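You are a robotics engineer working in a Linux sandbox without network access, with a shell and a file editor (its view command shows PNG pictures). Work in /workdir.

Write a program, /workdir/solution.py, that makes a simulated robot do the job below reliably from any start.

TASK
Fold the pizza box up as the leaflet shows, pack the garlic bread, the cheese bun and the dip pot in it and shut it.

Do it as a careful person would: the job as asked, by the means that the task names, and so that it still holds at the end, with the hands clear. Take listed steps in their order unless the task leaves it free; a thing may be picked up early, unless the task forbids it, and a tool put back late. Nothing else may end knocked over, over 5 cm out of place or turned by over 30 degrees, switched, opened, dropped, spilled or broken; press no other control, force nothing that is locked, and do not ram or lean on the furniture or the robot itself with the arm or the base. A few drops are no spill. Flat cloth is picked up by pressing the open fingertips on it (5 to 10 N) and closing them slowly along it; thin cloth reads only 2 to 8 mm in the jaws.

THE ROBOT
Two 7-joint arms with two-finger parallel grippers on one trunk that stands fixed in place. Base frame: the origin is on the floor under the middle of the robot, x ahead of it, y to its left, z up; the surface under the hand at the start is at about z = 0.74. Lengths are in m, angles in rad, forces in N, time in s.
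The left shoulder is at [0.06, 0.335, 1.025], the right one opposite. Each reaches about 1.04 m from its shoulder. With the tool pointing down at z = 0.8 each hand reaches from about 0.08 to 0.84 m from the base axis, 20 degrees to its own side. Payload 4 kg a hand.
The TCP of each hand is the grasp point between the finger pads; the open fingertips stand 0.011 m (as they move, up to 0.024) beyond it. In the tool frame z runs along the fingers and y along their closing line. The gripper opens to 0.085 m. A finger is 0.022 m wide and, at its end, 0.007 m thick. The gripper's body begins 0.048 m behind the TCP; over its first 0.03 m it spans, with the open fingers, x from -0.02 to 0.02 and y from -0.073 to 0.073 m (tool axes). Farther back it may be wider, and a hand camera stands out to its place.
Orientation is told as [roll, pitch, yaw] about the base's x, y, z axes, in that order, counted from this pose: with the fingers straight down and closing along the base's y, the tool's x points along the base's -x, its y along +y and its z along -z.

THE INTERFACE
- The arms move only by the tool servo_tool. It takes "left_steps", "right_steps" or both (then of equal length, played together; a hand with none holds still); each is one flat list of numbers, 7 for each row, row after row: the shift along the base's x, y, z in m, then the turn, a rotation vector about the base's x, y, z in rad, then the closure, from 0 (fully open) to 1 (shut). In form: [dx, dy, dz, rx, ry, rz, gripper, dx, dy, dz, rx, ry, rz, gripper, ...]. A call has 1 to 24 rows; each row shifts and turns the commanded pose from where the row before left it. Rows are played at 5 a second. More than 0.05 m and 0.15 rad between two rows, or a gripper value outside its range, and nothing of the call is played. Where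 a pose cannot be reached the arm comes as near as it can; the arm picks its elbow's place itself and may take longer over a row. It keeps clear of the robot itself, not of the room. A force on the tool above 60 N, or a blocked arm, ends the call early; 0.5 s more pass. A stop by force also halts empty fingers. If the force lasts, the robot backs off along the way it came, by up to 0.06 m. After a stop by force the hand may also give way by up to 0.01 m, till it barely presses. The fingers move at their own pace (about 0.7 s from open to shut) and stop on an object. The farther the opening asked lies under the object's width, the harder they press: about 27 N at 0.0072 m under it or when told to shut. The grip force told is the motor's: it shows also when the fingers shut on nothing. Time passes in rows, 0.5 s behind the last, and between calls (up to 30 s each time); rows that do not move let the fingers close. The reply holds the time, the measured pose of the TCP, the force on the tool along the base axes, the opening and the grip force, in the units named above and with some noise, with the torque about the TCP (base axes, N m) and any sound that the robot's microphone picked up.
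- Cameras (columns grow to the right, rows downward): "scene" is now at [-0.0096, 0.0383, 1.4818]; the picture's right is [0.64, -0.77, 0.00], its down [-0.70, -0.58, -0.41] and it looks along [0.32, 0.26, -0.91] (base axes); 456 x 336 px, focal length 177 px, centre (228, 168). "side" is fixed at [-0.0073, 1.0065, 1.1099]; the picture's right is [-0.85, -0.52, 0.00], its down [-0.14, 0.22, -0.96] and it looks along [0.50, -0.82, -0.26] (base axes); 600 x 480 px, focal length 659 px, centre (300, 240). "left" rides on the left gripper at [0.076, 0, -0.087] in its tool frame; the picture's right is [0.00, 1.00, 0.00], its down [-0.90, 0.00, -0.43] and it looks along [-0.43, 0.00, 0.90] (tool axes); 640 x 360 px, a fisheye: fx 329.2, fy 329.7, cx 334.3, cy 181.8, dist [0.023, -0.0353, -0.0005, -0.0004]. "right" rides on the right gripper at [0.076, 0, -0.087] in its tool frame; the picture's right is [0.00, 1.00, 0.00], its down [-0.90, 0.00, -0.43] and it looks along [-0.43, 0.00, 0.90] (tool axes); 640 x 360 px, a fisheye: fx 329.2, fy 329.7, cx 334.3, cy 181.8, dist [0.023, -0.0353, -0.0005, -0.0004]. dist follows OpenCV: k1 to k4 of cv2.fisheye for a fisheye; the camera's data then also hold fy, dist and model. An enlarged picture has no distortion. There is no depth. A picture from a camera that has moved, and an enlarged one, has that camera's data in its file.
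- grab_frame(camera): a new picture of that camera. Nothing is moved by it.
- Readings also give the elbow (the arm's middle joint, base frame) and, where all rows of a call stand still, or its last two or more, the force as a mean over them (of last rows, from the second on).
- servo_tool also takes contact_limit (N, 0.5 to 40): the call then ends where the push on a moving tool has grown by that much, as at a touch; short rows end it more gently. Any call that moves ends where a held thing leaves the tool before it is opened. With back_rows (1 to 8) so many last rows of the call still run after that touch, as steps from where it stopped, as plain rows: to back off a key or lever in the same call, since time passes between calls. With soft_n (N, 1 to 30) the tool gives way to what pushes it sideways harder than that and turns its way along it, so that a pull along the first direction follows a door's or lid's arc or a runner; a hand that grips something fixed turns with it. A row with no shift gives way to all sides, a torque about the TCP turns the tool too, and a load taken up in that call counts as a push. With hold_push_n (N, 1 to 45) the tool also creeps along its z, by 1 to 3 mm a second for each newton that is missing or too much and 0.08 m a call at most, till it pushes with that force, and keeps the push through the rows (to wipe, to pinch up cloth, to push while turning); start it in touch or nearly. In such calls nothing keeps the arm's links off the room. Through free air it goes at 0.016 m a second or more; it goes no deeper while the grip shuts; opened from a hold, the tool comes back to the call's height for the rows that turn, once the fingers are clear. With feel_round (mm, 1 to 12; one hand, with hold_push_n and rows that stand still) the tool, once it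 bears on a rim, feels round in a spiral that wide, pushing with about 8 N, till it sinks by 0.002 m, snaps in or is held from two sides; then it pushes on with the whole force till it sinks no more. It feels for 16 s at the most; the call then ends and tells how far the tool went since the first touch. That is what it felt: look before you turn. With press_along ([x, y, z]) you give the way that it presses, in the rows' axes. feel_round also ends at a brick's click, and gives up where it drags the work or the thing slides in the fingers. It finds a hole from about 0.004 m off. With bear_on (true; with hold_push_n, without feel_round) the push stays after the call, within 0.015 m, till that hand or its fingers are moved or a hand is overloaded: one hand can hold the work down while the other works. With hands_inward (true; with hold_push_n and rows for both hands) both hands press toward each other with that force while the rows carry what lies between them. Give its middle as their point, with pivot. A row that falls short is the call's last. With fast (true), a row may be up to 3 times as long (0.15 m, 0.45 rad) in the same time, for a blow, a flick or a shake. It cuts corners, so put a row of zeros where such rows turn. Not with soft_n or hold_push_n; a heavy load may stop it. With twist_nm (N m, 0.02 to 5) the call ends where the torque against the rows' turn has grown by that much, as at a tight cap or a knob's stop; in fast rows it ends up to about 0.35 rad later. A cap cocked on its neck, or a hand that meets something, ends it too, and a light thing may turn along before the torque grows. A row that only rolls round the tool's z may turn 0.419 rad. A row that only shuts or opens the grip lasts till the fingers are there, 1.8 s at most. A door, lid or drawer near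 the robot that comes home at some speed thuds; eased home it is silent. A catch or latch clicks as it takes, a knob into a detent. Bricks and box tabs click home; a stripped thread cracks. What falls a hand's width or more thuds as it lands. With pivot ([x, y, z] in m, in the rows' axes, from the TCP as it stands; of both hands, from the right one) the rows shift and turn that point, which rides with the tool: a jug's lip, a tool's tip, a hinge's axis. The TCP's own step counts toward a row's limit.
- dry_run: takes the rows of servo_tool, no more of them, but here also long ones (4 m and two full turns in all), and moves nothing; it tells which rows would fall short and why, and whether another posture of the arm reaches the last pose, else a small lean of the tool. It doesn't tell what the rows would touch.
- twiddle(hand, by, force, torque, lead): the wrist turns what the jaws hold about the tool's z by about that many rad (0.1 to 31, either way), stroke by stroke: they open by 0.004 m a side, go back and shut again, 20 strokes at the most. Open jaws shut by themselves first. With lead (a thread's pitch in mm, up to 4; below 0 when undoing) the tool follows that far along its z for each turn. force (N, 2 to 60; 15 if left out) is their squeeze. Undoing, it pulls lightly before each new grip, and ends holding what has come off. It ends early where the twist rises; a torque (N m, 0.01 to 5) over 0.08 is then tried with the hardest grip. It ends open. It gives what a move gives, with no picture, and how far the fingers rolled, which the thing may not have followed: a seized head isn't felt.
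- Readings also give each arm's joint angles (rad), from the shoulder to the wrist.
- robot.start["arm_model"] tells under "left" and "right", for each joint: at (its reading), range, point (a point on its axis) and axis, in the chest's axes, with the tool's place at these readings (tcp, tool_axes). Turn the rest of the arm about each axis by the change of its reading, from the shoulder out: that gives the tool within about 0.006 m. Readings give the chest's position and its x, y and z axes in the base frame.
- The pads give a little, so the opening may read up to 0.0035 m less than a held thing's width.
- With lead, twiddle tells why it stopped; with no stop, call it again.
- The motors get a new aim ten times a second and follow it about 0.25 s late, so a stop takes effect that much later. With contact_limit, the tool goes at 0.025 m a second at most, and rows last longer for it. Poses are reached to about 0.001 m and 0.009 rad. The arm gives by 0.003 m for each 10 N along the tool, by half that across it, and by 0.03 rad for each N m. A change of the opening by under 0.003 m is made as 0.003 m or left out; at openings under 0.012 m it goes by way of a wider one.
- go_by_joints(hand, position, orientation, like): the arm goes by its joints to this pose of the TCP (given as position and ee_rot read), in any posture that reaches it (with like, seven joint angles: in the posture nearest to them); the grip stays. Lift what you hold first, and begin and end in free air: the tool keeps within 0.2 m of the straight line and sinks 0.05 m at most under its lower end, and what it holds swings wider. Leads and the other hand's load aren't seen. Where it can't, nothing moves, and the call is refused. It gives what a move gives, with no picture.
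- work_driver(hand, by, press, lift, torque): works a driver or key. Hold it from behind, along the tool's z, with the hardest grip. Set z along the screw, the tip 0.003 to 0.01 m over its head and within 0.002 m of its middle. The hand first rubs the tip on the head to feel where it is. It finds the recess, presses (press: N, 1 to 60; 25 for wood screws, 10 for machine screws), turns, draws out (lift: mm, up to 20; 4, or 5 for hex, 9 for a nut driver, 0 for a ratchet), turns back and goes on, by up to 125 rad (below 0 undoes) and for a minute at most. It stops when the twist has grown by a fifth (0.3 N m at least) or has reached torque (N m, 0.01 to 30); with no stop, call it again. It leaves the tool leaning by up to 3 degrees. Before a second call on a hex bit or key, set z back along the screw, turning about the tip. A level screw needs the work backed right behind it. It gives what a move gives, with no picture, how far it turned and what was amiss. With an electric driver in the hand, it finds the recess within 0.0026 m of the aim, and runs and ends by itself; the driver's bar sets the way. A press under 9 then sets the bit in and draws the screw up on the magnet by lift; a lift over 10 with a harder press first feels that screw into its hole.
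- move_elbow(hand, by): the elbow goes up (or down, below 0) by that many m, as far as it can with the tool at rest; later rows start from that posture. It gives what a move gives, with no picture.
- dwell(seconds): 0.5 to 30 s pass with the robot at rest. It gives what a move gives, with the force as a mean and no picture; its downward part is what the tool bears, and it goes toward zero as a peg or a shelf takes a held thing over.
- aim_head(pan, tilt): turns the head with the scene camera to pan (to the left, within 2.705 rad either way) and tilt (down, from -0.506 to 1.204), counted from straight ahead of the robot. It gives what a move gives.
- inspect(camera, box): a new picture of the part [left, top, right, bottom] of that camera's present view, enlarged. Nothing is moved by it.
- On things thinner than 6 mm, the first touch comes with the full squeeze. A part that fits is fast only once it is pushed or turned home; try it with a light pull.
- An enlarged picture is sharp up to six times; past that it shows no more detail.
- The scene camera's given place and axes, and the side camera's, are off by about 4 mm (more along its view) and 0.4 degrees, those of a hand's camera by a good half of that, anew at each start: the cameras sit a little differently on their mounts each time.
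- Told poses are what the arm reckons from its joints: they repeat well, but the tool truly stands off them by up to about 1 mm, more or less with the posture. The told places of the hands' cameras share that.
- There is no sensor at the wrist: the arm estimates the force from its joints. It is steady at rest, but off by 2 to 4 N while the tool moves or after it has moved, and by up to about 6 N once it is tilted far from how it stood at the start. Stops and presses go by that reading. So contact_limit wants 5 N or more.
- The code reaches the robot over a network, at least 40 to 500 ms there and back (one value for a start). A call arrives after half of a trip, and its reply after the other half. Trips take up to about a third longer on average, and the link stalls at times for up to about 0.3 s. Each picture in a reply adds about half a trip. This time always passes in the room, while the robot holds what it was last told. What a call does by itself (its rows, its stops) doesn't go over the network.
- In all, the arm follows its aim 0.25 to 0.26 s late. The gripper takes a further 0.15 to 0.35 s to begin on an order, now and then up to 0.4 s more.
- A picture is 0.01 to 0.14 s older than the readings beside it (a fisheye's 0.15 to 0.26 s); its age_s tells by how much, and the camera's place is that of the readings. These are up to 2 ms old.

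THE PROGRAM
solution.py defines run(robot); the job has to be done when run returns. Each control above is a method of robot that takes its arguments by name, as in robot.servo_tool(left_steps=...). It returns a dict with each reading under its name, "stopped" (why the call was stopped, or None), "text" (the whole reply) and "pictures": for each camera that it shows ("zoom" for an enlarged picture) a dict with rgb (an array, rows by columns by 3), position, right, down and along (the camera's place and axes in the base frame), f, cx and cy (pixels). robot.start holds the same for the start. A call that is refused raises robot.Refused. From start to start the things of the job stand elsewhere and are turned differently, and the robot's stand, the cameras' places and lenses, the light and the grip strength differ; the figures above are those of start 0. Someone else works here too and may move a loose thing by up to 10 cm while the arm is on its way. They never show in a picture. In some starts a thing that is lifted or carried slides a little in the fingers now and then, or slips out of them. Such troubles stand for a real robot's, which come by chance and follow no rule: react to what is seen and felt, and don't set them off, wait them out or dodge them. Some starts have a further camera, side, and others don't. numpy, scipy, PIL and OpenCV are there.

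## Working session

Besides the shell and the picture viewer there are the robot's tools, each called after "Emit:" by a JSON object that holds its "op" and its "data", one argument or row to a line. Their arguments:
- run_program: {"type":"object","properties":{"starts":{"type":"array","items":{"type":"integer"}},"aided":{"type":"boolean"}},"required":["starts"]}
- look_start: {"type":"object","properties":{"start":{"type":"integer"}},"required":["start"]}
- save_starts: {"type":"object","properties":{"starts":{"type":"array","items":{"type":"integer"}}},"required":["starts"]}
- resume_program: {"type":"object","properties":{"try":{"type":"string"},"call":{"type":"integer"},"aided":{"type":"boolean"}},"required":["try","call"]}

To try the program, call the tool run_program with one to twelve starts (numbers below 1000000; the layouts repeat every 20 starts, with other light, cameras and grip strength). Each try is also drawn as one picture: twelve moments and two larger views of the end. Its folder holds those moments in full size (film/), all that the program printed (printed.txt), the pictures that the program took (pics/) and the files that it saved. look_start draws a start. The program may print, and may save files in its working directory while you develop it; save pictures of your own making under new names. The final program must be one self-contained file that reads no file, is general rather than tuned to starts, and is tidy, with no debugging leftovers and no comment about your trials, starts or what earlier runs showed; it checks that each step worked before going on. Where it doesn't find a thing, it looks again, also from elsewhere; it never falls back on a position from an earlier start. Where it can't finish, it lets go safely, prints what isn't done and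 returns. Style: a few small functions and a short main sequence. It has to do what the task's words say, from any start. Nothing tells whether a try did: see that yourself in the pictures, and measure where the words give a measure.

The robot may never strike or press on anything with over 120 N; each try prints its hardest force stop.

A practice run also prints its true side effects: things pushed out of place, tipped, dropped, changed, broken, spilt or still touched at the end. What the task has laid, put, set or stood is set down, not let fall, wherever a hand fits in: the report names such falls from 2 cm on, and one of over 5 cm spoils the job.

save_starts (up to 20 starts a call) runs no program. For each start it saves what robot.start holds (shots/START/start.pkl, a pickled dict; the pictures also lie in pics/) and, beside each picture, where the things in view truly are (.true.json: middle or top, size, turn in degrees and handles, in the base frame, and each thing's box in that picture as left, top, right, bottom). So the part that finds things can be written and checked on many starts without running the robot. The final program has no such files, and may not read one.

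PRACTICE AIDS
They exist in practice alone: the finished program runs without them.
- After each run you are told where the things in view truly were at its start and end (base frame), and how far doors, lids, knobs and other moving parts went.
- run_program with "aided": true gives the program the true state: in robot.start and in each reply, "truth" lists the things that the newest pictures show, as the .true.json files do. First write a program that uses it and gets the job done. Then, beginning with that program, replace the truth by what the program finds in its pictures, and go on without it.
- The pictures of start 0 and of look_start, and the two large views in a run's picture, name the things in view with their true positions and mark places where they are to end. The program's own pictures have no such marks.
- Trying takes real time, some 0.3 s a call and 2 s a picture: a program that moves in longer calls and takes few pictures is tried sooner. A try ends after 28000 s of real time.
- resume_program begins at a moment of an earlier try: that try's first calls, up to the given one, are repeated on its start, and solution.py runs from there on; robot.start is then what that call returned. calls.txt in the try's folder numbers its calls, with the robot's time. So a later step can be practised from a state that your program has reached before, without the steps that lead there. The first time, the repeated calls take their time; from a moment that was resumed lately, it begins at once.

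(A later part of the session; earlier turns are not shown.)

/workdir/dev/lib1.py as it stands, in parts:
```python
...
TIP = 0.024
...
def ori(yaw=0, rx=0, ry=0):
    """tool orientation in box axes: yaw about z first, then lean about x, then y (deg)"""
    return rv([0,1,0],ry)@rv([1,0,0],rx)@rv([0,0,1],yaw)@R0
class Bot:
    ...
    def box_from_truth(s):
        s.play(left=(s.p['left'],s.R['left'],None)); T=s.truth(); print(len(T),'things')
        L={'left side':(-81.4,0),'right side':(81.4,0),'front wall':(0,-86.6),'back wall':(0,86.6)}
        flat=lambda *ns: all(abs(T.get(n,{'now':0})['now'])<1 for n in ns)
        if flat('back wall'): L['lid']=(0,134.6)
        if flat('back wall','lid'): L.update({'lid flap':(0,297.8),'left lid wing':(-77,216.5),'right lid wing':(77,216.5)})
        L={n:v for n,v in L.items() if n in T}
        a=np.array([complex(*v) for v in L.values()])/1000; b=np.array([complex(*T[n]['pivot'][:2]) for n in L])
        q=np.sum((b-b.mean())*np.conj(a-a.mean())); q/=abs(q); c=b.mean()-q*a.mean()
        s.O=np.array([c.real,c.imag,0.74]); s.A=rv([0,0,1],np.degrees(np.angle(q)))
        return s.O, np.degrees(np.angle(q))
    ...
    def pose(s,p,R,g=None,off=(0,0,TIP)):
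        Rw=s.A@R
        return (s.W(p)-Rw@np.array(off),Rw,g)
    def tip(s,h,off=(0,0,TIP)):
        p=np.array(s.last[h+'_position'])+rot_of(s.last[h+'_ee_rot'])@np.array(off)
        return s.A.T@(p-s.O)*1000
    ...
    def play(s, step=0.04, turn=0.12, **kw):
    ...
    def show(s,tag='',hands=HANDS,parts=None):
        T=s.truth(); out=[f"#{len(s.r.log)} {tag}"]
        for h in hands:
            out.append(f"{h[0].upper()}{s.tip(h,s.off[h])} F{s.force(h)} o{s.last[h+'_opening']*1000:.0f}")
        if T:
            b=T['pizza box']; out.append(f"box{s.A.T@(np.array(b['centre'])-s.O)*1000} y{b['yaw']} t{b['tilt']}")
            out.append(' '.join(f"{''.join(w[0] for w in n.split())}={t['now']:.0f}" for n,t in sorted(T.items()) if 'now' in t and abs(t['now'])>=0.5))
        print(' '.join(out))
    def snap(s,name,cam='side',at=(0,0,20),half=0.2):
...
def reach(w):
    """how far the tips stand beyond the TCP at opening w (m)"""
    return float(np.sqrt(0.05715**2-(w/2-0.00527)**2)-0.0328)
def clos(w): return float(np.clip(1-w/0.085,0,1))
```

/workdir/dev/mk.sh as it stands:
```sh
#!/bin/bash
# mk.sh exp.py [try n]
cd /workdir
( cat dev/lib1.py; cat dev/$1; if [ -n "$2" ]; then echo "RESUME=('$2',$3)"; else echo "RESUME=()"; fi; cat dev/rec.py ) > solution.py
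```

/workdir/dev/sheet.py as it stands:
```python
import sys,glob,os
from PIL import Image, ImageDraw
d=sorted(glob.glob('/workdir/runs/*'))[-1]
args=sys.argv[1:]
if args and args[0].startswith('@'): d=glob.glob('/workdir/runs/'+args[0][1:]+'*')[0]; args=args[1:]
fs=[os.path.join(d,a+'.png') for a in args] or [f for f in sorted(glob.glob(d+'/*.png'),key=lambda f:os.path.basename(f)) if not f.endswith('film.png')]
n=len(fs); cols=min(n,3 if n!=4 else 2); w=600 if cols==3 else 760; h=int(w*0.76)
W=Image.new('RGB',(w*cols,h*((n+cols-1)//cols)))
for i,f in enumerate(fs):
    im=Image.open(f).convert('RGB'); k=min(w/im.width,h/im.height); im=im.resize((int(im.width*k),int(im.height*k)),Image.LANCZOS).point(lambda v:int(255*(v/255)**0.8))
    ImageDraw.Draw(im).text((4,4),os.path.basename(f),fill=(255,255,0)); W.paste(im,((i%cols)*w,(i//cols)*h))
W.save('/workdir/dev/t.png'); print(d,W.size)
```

View /workdir/dev/t.png

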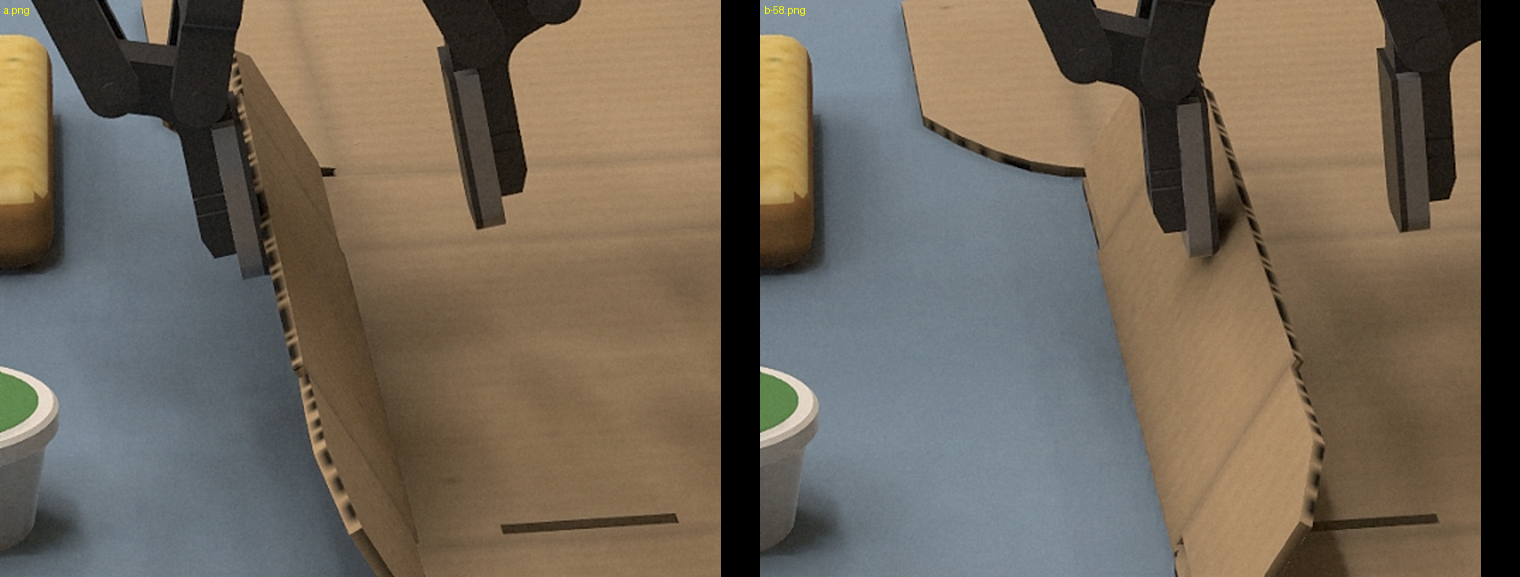

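```bash
cd /workdir
cat > dev/e2.py <<'E'
def rad(a): return np.radians(a)
def cs(a): return np.cos(rad(a)),np.sin(rad(a))
def pad(b,H,u,camdir,d,z,lean,w,hand):
    """inner tip corner of the outer finger at d mm outside hinge point H (along u), top leaning outward by lean"""
    u=np.array([*u,0.]); x=np.array([*camdir,0.]); c,s=cs(lean)
    zt=-np.array([0,0,1.])*c-u*s; y=np.cross(zt,x); R=np.column_stack([x,y,zt])
    off=(0,np.sign(y@u)*w/2,reach(w)); b.off[hand]=off
    return b.pose(np.array([*H,0.])+u*d+[0,0,z],R,clos(w),off)
def holder(b,xy,z,R): return b.pose([*xy,z],R,1)
def raise_flap(b,P,Hd,H,u,cam,L,hold,RH,final,dr=13.5,top=36,zc=None,tag=''):
    u=np.array(u,float); hold=np.array(hold,float); b.off[Hd]=(0,0,TIP)
    p=lambda d,z,l=4,w=0.06: pad(b,H,u,cam,d,z,l,w,P)
    h=lambda k,z=-13: holder(b,hold+u*k,z,RH)
    go=lambda a,c,**k: b.play(**{P:a,Hd:c},**k)
    go([p(L+6,80),p(L+6,10)],[h(0,80),h(0,10)])
    go(p(L+6,-1),h(0),step=0.004)
    go([p(L,-1),p(L-dr,-1)],[h(0),h(dr*0.8)],step=0.005); b.show(tag+'push')
    arc=lambda a,dr,dz=0,l=4,w=0.06: p(L*cs(a)[0]-dr,L*cs(a)[1]-dz,l,w)
    go([arc(a,dr,a*0.05) for a in range(4,top+1,4)],h(dr*0.8)); b.show('top',[P])
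    go([arc(top-10,8),arc(top-18,0),arc(top-22,-7),p(L+6,1.5,10)],[h(7),h(3),h(0)],step=0.005); b.show('rel',[])
    if final is None: return
    zc=zc or L*0.7
    d=-(zc-1.5)*np.tan(rad(final-90))+1.5/cs(final-90)[0]-3
    go([p(L-2,1.5,10)]+[arc(a,6,10,10) for a in (20,30,40,50)]+[p(L*0.35,L*0.6,10,0.045),p(0,zc,4,0.04),p(d,zc,4,0.04)],[h(0),h(5)],step=0.006); b.show('over')
    go([p(d+12,zc,4,0.04),p(14,zc,4,0.04),p(14,80,4,0.04)],[h(3),h(0),h(0,80)],step=0.01); b.show('done',[])
def ear(b,P,Hd,s,e,final,hold,RH,RP):
    H=np.array([s*81.4,e*83.3]); b.off[P]=b.off[Hd]=(0,0,TIP)
    def p(a,z=20,r=42):
        c,sn=cs(a); t=np.array([-s*sn,e*c]); n=np.array([s*c,e*sn])
        return b.pose([*(H+t*r+n*(1.5+10*abs(n[0])+11*abs(n[1]))),z],RP,1)
    h=lambda z: holder(b,hold,z,RH)
    go=lambda a,c,**k: b.play(**{P:a,Hd:c},**k)
    go([p(-20,80),p(-20)],[h(80),h(10)])
    go(p(-15),h(-6),step=0.005)
    go([p(a) for a in list(range(0,final,15))+[final]],h(-6),step=0.012); b.show('ear')
    go([p(100),p(75),p(75,80)],[h(-6),h(-6),h(80)],step=0.015); b.show('done',[])
def main(robot):
    b=Bot(robot); b.box_from_truth()
    RH=ori(-90,-25)
    raise_flap(b,'right','left',(-81.4,5),(-1,0),(0,-1),48,(55,20),RH,115)
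    b.box_from_truth()
    raise_flap(b,'right','left',(81.4,5),(1,0),(0,-1),48,(-45,20),RH,115)
    b.snap('a','side',(0,-40,20),0.15)
    b.box_from_truth()
    for s in (-1,1): ear(b,'right','left',s,-1,118,(0,30),RH,ori(90))
    b.snap('b','side',(0,-40,20),0.15)
E
sed -i "s/; print(len(T),'things')//" dev/lib1.py; dev/mk.sh e2.py
```

```text
(no output)
```

Emit:
{"op": "run_program", "data": {
  "starts": [12],
  "aided": true
}}

```text
start 12: the program ran to its end; ended at 56 s after 28 calls; force stops 0; side effects: none; picture: runs/015_start12/film.png
truly, at the start (base frame, m): pizza box middle [0.462, 0.018, 0.741], turned -4.0 degrees; garlic bread middle [0.308, 0.176, 0.751], turned -97.0 degrees; pizza box inside top [0.462, 0.02, 0.743], turned -4.0 degrees; cheese bun middle [0.381, -0.257, 0.753], turned 124.0 degrees; dip pot middle [0.282, -0.022, 0.753], turned 155.0 degrees; pizza box back wall middle [0.471, 0.129, 0.741], turned to -0.0 degrees (shut 90.0, open 0.0); pizza box lid middle [0.478, 0.234, 0.741], turned to 0.0 degrees (shut 90.0, open 0.0); pizza box right back ear middle [0.576, 0.12, 0.741], turned to 0.0 degrees (shut 90.0, open 0.0); pizza box right lid wing middle [0.574, 0.23, 0.741], turned to 0.0 degrees (shut 90.0, open 0.0); pizza box left lid wing middle [0.383, 0.244, 0.741], turned to 0.0 degrees (shut 90.0, open 0.0); pizza box left back ear middle [0.365, 0.136, 0.741], turned to 0.0 degrees (shut 90.0, open 0.0); pizza box lid flap middle [0.486, 0.334, 0.741], turned to 0.0 degrees (shut 90.0, open 0.0); pizza box right side middle [0.568, 0.01, 0.741], turned to 0.0 degrees (shut 90.0, open 0.0); pizza box inner wall middle [0.45, -0.147, 0.741], turned to 0.0 degrees (shut 90.0, open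 0.0); pizza box wall top middle [0.452, -0.12, 0.741], turned to -0.0 degrees (shut 90.0, open 0.0); pizza box left side middle [0.357, 0.026, 0.741], turned to 0.0 degrees (shut 90.0, open 0.0)
truly, at the end (base frame, m): pizza box middle [0.477, 0.019, 0.742], turned -3.0 degrees; garlic bread middle [0.308, 0.176, 0.751], turned -97.0 degrees; pizza box inside top [0.477, 0.02, 0.743], turned -3.0 degrees; cheese bun middle [0.381, -0.257, 0.753], turned 124.0 degrees; dip pot middle [0.282, -0.022, 0.753], turned 155.0 degrees; pizza box front wall middle [0.472, -0.092, 0.742], turned to -0.0 degrees (shut 90.0, open 0.0); pizza box wall top middle [0.47, -0.119, 0.742], turned to 0.0 degrees (shut 90.0, open 0.0); pizza box inner wall middle [0.469, -0.146, 0.742], turned to 0.0 degrees (shut 90.0, open 0.0); pizza box back wall middle [0.482, 0.129, 0.742], turned to -0.0 degrees (shut 90.0, open 0.0); pizza box right front ear middle [0.577, -0.099, 0.742], turned to 0.0 degrees (shut 90.0, open 0.0); pizza box left front ear middle [0.366, -0.088, 0.742], turned to 0.0 degrees (shut 90.0, open 0.0); pizza box left side middle [0.372, 0.024, 0.742], turned to -0.0 degrees (shut 90.0, open 0.0); pizza box left back ear middle [0.377, 0.134, 0.742], turned to 0.0 degrees (shut 90.0, open 0.0); pizza box right side middle [0.583, 0.014, 0.742], turned to -0.0 degrees (shut 90.0, open 0.0); pizza box right back ear middle [0.588, 0.124, 0.742], turned to 0.0 degrees (shut 90.0, open 0.0); pizza box lid middle [0.488, 0.235, 0.742], turned to 0.0 degrees (shut 90.0, open 0.0)
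truly, parts that move: pizza box back wall turns from 90 (shut) to 0 (open) degrees: -0 at the start, -0 to -0 on the way, -0 at the end; pizza box lid turns from 90 (shut) to 0 (open) degrees: 0 at the start, 0 to 0 on the way, 0 at the end; pizza box right back ear turns from 90 (shut) to 0 (open) degrees: 0 at the start, 0 to 0 on the way, 0 at the end; pizza box right lid wing turns from 90 (shut) to 0 (open) degrees: 0 at the start, 0 to 0 on the way, 0 at the end; pizza box left lid wing turns from 90 (shut) to 0 (open) degrees: 0 at the start, 0 to 0 on the way, 0 at the end; pizza box left back ear turns from 90 (shut) to 0 (open) degrees: 0 at the start, 0 to 0 on the way, 0 at the end; pizza box lid flap turns from 90 (shut) to 0 (open) degrees: 0 at the start, 0 to 0 on the way, 0 at the end; pizza box right side turns from 90 (shut) to 0 (open) degrees: 0 at the start, 0 to 0 on the way, -0 at the end
he arm can: row 3 (row 3: joint 7 at its end (1 is at the shoulder); short by 0.004 m and 0.017 rad)
   ! right hand out of reach, approached as far as the arm can: row 2 (row 2: joint 7 at its end (1 is at the shoulder); short by 0.003 m and 0.0 rad)
#13 push L[-21.2  54.8 111.7] F[0.8 2.1 0.9] o0 R[30.3 -0.  75.2] F[-0.1 -0.   1.8] o60 box[-0.3  0.3  2. ] y-3.0 t0 
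   ! right hand out of reach, approached as far as the arm can: row 1 (row 1: joint 7 at its end (1 is at the shoulder); short by 0.027 m and 0.017 rad)
#14 top R[31.1 -3.1 66.3] F[ -2.3  -2.8 -12.7] o60 box[-0.3  0.3  2. ] y-3.0 t0 
   ! right hand out of reach, approached as far as the arm can: row 1 (row 1: joint 7 at its end (1 is at the shoulder); short by 0.003 m and 0.0 rad)
#15 rel box[-0.3  0.3  2. ] y-3.0 t0 
   ! right hand out of reach, approached as far as the arm can: row 1 (row 1: joint 7 at its end (1 is at the shoulder); short by 0.005 m and 0.017 rad)
#16 over L[-21.5  45.4  82.2] F[ 4.3  6.7 20.8] o0 R[21.8 -5.2 57.4] F[ -4.8  -5.9 -18.7] o60 box[-0.3  0.3  2. ] y-3.0 t0 
   ! right hand out of reach, approached as far as the arm can: row 1 (row 1: joint 7 at its end (1 is at the shoulder); short by 0.005 m and 0.017 rad)
#17 done box[-0.3  0.3  2. ] y-3.0 t0 
   ! left hand out of reach, approached as far as the arm can: row 2 (row 2: joint 7 at its end (1 is at the shoulder); short by 0.005 m and 0.035 rad)
#22 ear L[-18.7  42.9  24.2] F[1.7 0.7 2.1] o0 R[-38.  -78.1  18.8] F[-0.4 -0.   0.8] o0 box[-0.3  0.3  2. ] y-3.0 t0 
#23 done box[-0.3  0.3  2. ] y-3.0 t0 
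   ! right hand out of reach, approached as far as the arm can: row 2 (row 2: joint 6, 7 at its end (1 is at the shoulder); short by 0.035 m and 0.0 rad)
   ! right hand out of reach, approached as far as the arm can: row 1 (row 1: joint 6, 7 at its end (1 is at the shoulder); short by 0.004 m and 0.0 rad)
   ! right hand out of reach, approached as far as the arm can: row 1 (row 1: joint 6, 7 at its end (1 is at the shoulder); short by 0.01 m and 0.0 rad)
#26 ear L[-16.3  40.8  94.2] F[-0.2  0.6  2.1] o0 R[  -1.  -114.6   77.6] F[-0.4  0.8  1.1] o0 box[-0.3  0.3  2. ] y-3.0 t0 
   ! left hand out of reach, approached as far as the arm can: row 1 (row 1: joint 7 at its end (1 is at the shoulder); short by 0.012 m and 0.017 rad) | right hand out of reach, approached as far as the arm can: row 1 (row 1: joint 6, 7 at its end (1 is at the shoulder); short by 0.009 m and 0.0 rad)
#27 done box[-0.3  0.3  2. ] y-3.0 t0
```

```bash
cd /workdir && python3 dev/sheet.py
```

```text
/workdir/runs/015_start12 (1520, 577)
```

View /workdir/dev/t.png

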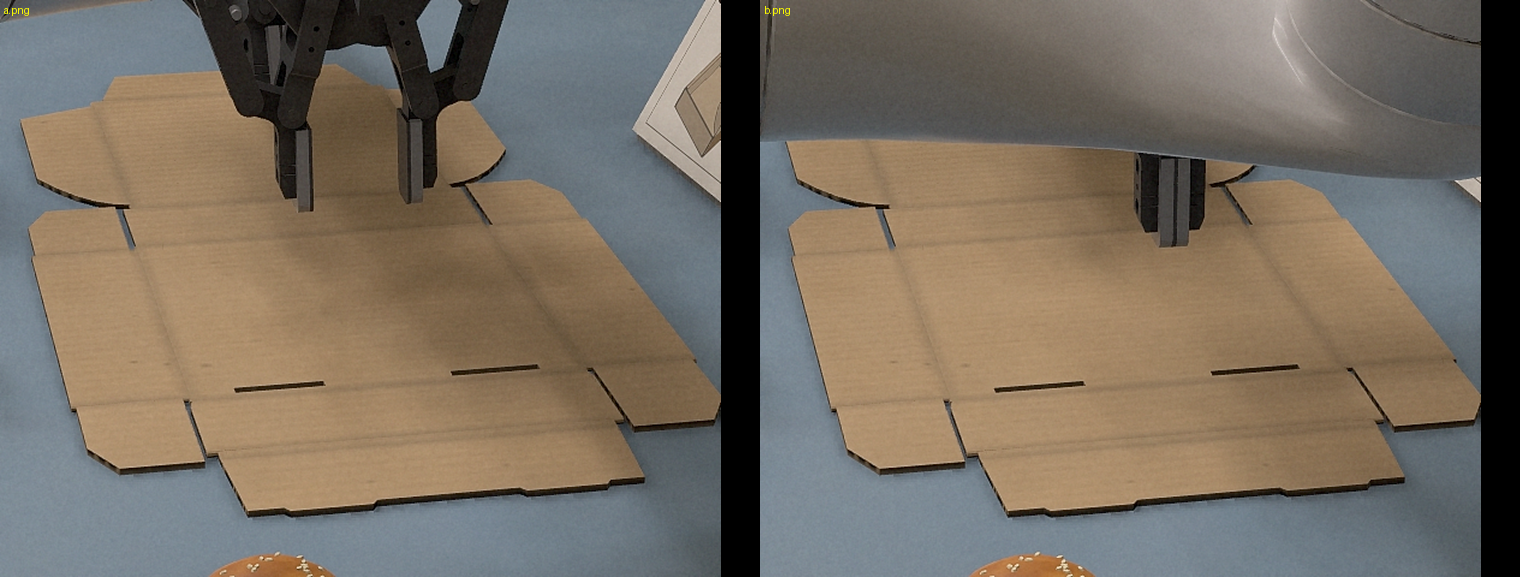

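```bash
cd /workdir && ls && ls dev runs && cat dev/lib1.py
```

```text
dev
pics
runs
shots
solution.py
start0
dev:
e1.py
e2.py
geo.py
geom_avg.py
lib0.py
lib1.py
mk.sh
rec.py
scenes.png
sheet.py
summ.py
t.png
t2.png

runs:
002_start5
003_start5
004_start12
005_start12
006_start12
007_start12
008_start12
009_start12
010_start12
011_start12
012_start12
013_start12
014_start12
015_start12
import numpy as np, cv2
from PIL import Image
from scipy.spatial.transform import Rotation as Rot
np.set_printoptions(precision=1, suppress=True, linewidth=200)
R0 = np.diag([-1.0, 1.0, -1.0])
TIP = 0.024
HANDS=('left','right')
def rot_of(rpy): return Rot.from_euler('xyz', rpy).as_matrix() @ R0
def rv(axis, deg): return Rot.from_rotvec(np.array(axis,float)*np.radians(deg)).as_matrix()
def ori(yaw=0, rx=0, ry=0):
    """tool orientation in box axes: yaw about z first, then lean about x, then y (deg)"""
    return rv([0,1,0],ry)@rv([1,0,0],rx)@rv([0,0,1],yaw)@R0
class Bot:
    def __init__(s, robot):
        s.r = robot; s.last = dict(robot.start)
        s.p={}; s.R={}; s.g={}
        for h in HANDS:
            s.rebase(h); s.g[h]=float(np.clip(1-s.last[h+'_opening']/0.085,0,1))
        s.O=np.zeros(3); s.A=np.eye(3); s.n=0; s.off={h:(0,0,TIP) for h in HANDS}
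    def rebase(s,h):
        s.p[h]=np.array(s.last[h+'_position']); s.R[h]=rot_of(s.last[h+'_ee_rot'])
    def truth(s):
        return {t['name'].replace('pizza box ',''):t for t in s.last.get('truth',[])}
    def box_from_truth(s):
        s.play(left=(s.p['left'],s.R['left'],None)); T=s.truth()
        L={'left side':(-81.4,0),'right side':(81.4,0),'front wall':(0,-86.6),'back wall':(0,86.6)}
        flat=lambda *ns: all(abs(T.get(n,{'now':0})['now'])<1 for n in ns)
        if flat('back wall'): L['lid']=(0,134.6)
        if flat('back wall','lid'): L.update({'lid flap':(0,297.8),'left lid wing':(-77,216.5),'right lid wing':(77,216.5)})
        L={n:v for n,v in L.items() if n in T}
        a=np.array([complex(*v) for v in L.values()])/1000; b=np.array([complex(*T[n]['pivot'][:2]) for n in L])
        q=np.sum((b-b.mean())*np.conj(a-a.mean())); q/=abs(q); c=b.mean()-q*a.mean()
        s.O=np.array([c.real,c.imag,0.74]); s.A=rv([0,0,1],np.degrees(np.angle(q)))
        return s.O, np.degrees(np.angle(q))
    def W(s,p): return s.O+s.A@(np.array(p,float)/1000)
    def pose(s,p,R,g=None,off=(0,0,TIP)):
        Rw=s.A@R
        return (s.W(p)-Rw@np.array(off),Rw,g)
    def tip(s,h,off=(0,0,TIP)):
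        p=np.array(s.last[h+'_position'])+rot_of(s.last[h+'_ee_rot'])@np.array(off)
        return s.A.T@(p-s.O)*1000
    def force(s,h): return s.A.T@np.array(s.last.get(h+'_mean force',s.last[h+'_contact_force']))
    def play(s, step=0.04, turn=0.12, **kw):
        paths={h:kw.pop(h) for h in HANDS if h in kw}
        paths={h:([v] if isinstance(v,tuple) else v) for h,v in paths.items()}
        rows={h:[] for h in paths}
        for i in range(max(len(v) for v in paths.values())):
            seg={}; n=1
            for h,v in paths.items():
                p,R,g=v[min(i,len(v)-1)]
                g=s.g[h] if g is None else g
                d=p-s.p[h]; w=Rot.from_matrix(R@s.R[h].T).as_rotvec()
                n=max(n,int(np.ceil(np.linalg.norm(d)/step-1e-6)),int(np.ceil(np.linalg.norm(w)/turn-1e-6)))
                seg[h]=(d,w,g); s.p[h]=p; s.R[h]=R; s.g[h]=g
            for h,(d,w,g) in seg.items(): rows[h]+=[list(d/n)+list(w/n)+[g]]*n
        N=len(next(iter(rows.values())))
        for i in range(0,N,24):
            s.last=s.r.servo_tool(**{h+'_steps':[float(x) for r in rows[h][i:i+24] for x in r] for h in rows},**kw)
            odd=[l for l in s.last['text'].split('\n') if not l.startswith(('clock','left_','right_','chest','head pan','left joints allow','right joints allow'))]
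            if odd: print('   !',' | '.join(odd)[:400])
            short=any('out of reach' in k for k in s.last)
            if s.last['stopped'] or short:
                for h in rows: s.rebase(h)
                return False
        if 'hold_push_n' in kw or 'soft_n' in kw:
            for h in rows: s.rebase(h)
        return True
    def show(s,tag='',hands=HANDS,parts=None):
        T=s.truth(); out=[f"#{len(s.r.log)} {tag}"]
        for h in hands:
            out.append(f"{h[0].upper()}{s.tip(h,s.off[h])} F{s.force(h)} o{s.last[h+'_opening']*1000:.0f}")
        if T:
            b=T['pizza box']; out.append(f"box{s.A.T@(np.array(b['centre'])-s.O)*1000} y{b['yaw']} t{b['tilt']}")
            out.append(' '.join(f"{''.join(w[0] for w in n.split())}={t['now']:.0f}" for n,t in sorted(T.items()) if 'now' in t and abs(t['now'])>=0.5))
        print(' '.join(out))
    def snap(s,name,cam='side',at=(0,0,20),half=0.2):
        pic=s.r.start['pictures'].get(cam) if cam in('side','scene') and 'pictures' in s.r.start and cam in s.r.start['pictures'] else None
        if pic is None: pic=s.r.grab_frame(camera=cam)['pictures'][cam]
        if cam in HANDS:
            if s.r.live: Image.fromarray(pic['rgb']).save(name+'.png')
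            return
        P=s.W(at)-pic['position']; z=P@pic['along']; u=pic['f']*(P@pic['right'])/z+pic['cx']; v=pic['f']*(P@pic['down'])/z+pic['cy']
        H,Wd=pic['rgb'].shape[:2]; a=pic['f']*half/z; b=a*H/Wd
        r=s.r.inspect(camera=cam,box=[int(max(0,u-a)),int(max(0,v-b)),int(min(Wd,u+a)),int(min(H,v+b))])
        if s.r.live: Image.fromarray(r['pictures']['zoom']['rgb']).save(name+'.png')
def reach(w):
    """how far the tips stand beyond the TCP at opening w (m)"""
    return float(np.sqrt(0.05715**2-(w/2-0.00527)**2)-0.0328)
def clos(w): return float(np.clip(1-w/0.085,0,1))
```

```bash
cd /workdir && cat dev/rec.py dev/mk.sh dev/e1.py dev/e2.py dev/geo.py dev/sheet.py
```

```text
import pickle, glob, sys, os, io
class Rec:
    """dev only: records replies; on a resumed try replays the first n of an earlier try"""
    def __init__(s, robot, src=None, n=0):
        s.robot=robot; s.Refused=robot.Refused; s.log=[]; s.old=[]; s.n=n; s.out=sys.stdout
        if src:
            d=pickle.load(open(glob.glob(f'/workdir/runs/{src}*/log.pkl')[0],'rb')); s.start=d[0]; s.old=d[1][:n]
            sys.stdout=io.StringIO()
        else: s.start=robot.start
    @property
    def live(s): return len(s.log)>=s.n
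    def __getattr__(s,name):
        def call(**kw):
            i=len(s.log)
            if i<s.n:
                nm,k,r=s.old[i]
                if nm!=name: sys.stdout=s.out; raise RuntimeError(f'replay mismatch at call {i+1}: {nm} vs {name}')
                for key in k:
                    if key.endswith('_steps') and (key not in kw or len(k[key])!=len(kw[key]) or max(abs(a-b) for a,b in zip(k[key],kw[key]))>2e-4):
                        sys.stdout=s.out; raise RuntimeError(f'replay rows differ at call {i+1}')
            else:
                try: r=getattr(s.robot,name)(**kw)
                except s.Refused as e: r=e.args[0] if e.args else 'refused'
            s.log.append((name,kw,r))
            if len(s.log)==s.n: sys.stdout=s.out
            if isinstance(r,str): raise s.Refused(r)
            return r
        return call
    def save(s):
        sys.stdout=s.out
        pickle.dump((s.start,s.log),open('log.pkl','wb'))
def run(robot):
    r=Rec(robot,*RESUME)
    try: main(r)
    finally: r.save()
#!/bin/bash
# mk.sh exp.py [try n]
cd /workdir
( cat dev/lib1.py; cat dev/$1; if [ -n "$2" ]; then echo "RESUME=('$2',$3)"; else echo "RESUME=()"; fi; cat dev/rec.py ) > solution.py
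def main(robot):
    b=Bot(robot); print(b.box_from_truth())
    RL=ori(0,-20); Y=10
    def P(x,z,l=-4,w=0.06):
        b.off['right']=(0,w/2,reach(w))
        return b.pose([x,Y,z],ori(90,0,l),clos(w),(0,w/2,reach(w)))
    L=lambda x,z: b.pose([x,Y+5,z],RL,1)
    sh=lambda tag: b.show(tag)
    b.play(left=L(60,100),right=P(-135,100))
    b.play(left=L(60,10),right=P(-135,10))
    b.play(left=L(60,-13),right=P(-135,-1),step=0.004); sh('hold')
    b.play(right=[P(-129,-1),P(-116,-1)],left=[L(60,-13),L(49,-13)],step=0.005); sh('push')
    def arc(a,dr,dz=0,l=-4,w=0.06):
        t=np.radians(a); return P(-81.4-48*np.cos(t)+dr,48*np.sin(t)-dz,l,w)
    b.play(right=[arc(a,13.5,a*0.05) for a in (4,8,12,16,20,24,28,32,36)]); sh(36)
    b.play(right=[arc(26,8),arc(18,0),arc(14,-7)],left=[L(53,-13),L(57,-13),L(60,-13)],step=0.004); sh('off')
    b.play(right=[P(-135,1.5,-10)]); sh('down')
    b.play(right=[P(-128,1.5,-10)]+[arc(a,6,10,-10) for a in (20,30,40,50)]+[P(-98,28,-10,0.045)],left=[L(60,-13),L(55,-13)],step=0.006); sh('second')
    b.snap('a','side',(-80,0,20),0.08)
    for x in (-90,-80,-68,-58,-50):
        b.play(right=[P(x,32,-4,0.04)],step=0.006); sh(x)
        if x==-58: b.snap(f'b{x}','side',(-80,0,20),0.08)
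        b.play(right=[P(x-20,30,-4,0.04)],step=0.006); b.show('rel',[])
    b.last=robot.dwell(seconds=10); sh('dwell')
def rad(a): return np.radians(a)
def cs(a): return np.cos(rad(a)),np.sin(rad(a))
def pad(b,H,u,camdir,d,z,lean,w,hand):
    """inner tip corner of the outer finger at d mm outside hinge point H (along u), top leaning outward by lean"""
    u=np.array([*u,0.]); x=np.array([*camdir,0.]); c,s=cs(lean)
    zt=-np.array([0,0,1.])*c-u*s; y=np.cross(zt,x); R=np.column_stack([x,y,zt])
    off=(0,np.sign(y@u)*w/2,reach(w)); b.off[hand]=off
    return b.pose(np.array([*H,0.])+u*d+[0,0,z],R,clos(w),off)
def holder(b,xy,z,R): return b.pose([*xy,z],R,1)
def raise_flap(b,P,Hd,H,u,cam,L,hold,RH,final,dr=13.5,top=36,zc=None,tag=''):
    u=np.array(u,float); hold=np.array(hold,float); b.off[Hd]=(0,0,TIP)
    p=lambda d,z,l=4,w=0.06: pad(b,H,u,cam,d,z,l,w,P)
    h=lambda k,z=-13: holder(b,hold+u*k,z,RH)
    go=lambda a,c,**k: b.play(**{P:a,Hd:c},**k)
    go([p(L+6,80),p(L+6,10)],[h(0,80),h(0,10)])
    go(p(L+6,-1),h(0),step=0.004)
    go([p(L,-1),p(L-dr,-1)],[h(0),h(dr*0.8)],step=0.005); b.show(tag+'push')
    arc=lambda a,dr,dz=0,l=4,w=0.06: p(L*cs(a)[0]-dr,L*cs(a)[1]-dz,l,w)
    go([arc(a,dr,a*0.05) for a in range(4,top+1,4)],h(dr*0.8)); b.show('top',[P])
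    go([arc(top-10,8),arc(top-18,0),arc(top-22,-7),p(L+6,1.5,10)],[h(7),h(3),h(0)],step=0.005); b.show('rel',[])
    if final is None: return
    zc=zc or L*0.7
    d=-(zc-1.5)*np.tan(rad(final-90))+1.5/cs(final-90)[0]-3
    go([p(L-2,1.5,10)]+[arc(a,6,10,10) for a in (20,30,40,50)]+[p(L*0.35,L*0.6,10,0.045),p(0,zc,4,0.04),p(d,zc,4,0.04)],[h(0),h(5)],step=0.006); b.show('over')
    go([p(d+12,zc,4,0.04),p(14,zc,4,0.04),p(14,80,4,0.04)],[h(3),h(0),h(0,80)],step=0.01); b.show('done',[])
def ear(b,P,Hd,s,e,final,hold,RH,RP):
    H=np.array([s*81.4,e*83.3]); b.off[P]=b.off[Hd]=(0,0,TIP)
    def p(a,z=20,r=42):
        c,sn=cs(a); t=np.array([-s*sn,e*c]); n=np.array([s*c,e*sn])
        return b.pose([*(H+t*r+n*(1.5+10*abs(n[0])+11*abs(n[1]))),z],RP,1)
    h=lambda z: holder(b,hold,z,RH)
    go=lambda a,c,**k: b.play(**{P:a,Hd:c},**k)
    go([p(-20,80),p(-20)],[h(80),h(10)])
    go(p(-15),h(-6),step=0.005)
    go([p(a) for a in list(range(0,final,15))+[final]],h(-6),step=0.012); b.show('ear')
    go([p(100),p(75),p(75,80)],[h(-6),h(-6),h(80)],step=0.015); b.show('done',[])
def main(robot):
    b=Bot(robot); b.box_from_truth()
    RH=ori(-90,-25)
    raise_flap(b,'right','left',(-81.4,5),(-1,0),(0,-1),48,(55,20),RH,115)
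    b.box_from_truth()
    raise_flap(b,'right','left',(81.4,5),(1,0),(0,-1),48,(-45,20),RH,115)
    b.snap('a','side',(0,-40,20),0.15)
    b.box_from_truth()
    for s in (-1,1): ear(b,'right','left',s,-1,118,(0,30),RH,ori(90))
    b.snap('b','side',(0,-40,20),0.15)
import numpy as np, cv2, json
from PIL import Image
def load(path):
    d=json.load(open(path.replace('.png','.json'))); d['rgb']=np.array(Image.open(path).convert('RGB')); return d
def project(pic,P):
    P=np.asarray(P,float)-np.asarray(pic['position'])
    x=P@np.asarray(pic['right']); y=P@np.asarray(pic['down']); z=P@np.asarray(pic['along'])
    if pic.get('dist') is not None:
        r=np.hypot(x,y); th=np.arctan2(r,z); k=pic['dist']
        td=th*(1+k[0]*th**2+k[1]*th**4+k[2]*th**6+k[3]*th**8); s=td/np.maximum(r,1e-9)
        return np.stack([pic['f']*x*s+pic['cx'],pic.get('fy',pic['f'])*y*s+pic['cy']],-1)
    return np.stack([pic['f']*x/z+pic['cx'],pic.get('fy',pic['f'])*y/z+pic['cy']],-1)
def ortho(pic,c,yaw,ext,res,z=0.743):
    # image x = box y (long axis), image y = box x
    xs=np.arange(ext[0],ext[1],res); ys=np.arange(ext[2],ext[3],res)
    Y,X=np.meshgrid(ys,xs)
    ca,sa=np.cos(yaw),np.sin(yaw)
    P=np.stack([c[0]+ca*X-sa*Y,c[1]+sa*X+ca*Y,np.full_like(X,z)],-1)
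    uv=project(pic,P).astype(np.float32)-0.5
    return cv2.remap(pic['rgb'],uv[...,0],uv[...,1],cv2.INTER_CUBIC)
import sys,glob,os
from PIL import Image, ImageDraw
d=sorted(glob.glob('/workdir/runs/*'))[-1]
args=sys.argv[1:]
if args and args[0].startswith('@'): d=glob.glob('/workdir/runs/'+args[0][1:]+'*')[0]; args=args[1:]
fs=[os.path.join(d,a+'.png') for a in args] or [f for f in sorted(glob.glob(d+'/*.png'),key=lambda f:os.path.basename(f)) if not f.endswith('film.png')]
n=len(fs); cols=min(n,3 if n!=4 else 2); w=600 if cols==3 else 760; h=int(w*0.76)
W=Image.new('RGB',(w*cols,h*((n+cols-1)//cols)))
for i,f in enumerate(fs):
    im=Image.open(f).convert('RGB'); k=min(w/im.width,h/im.height); im=im.resize((int(im.width*k),int(im.height*k)),Image.LANCZOS).point(lambda v:int(255*(v/255)**0.8))
    ImageDraw.Draw(im).text((4,4),os.path.basename(f),fill=(255,255,0)); W.paste(im,((i%cols)*w,(i//cols)*h))
W.save('/workdir/dev/t.png'); print(d,W.size)
```

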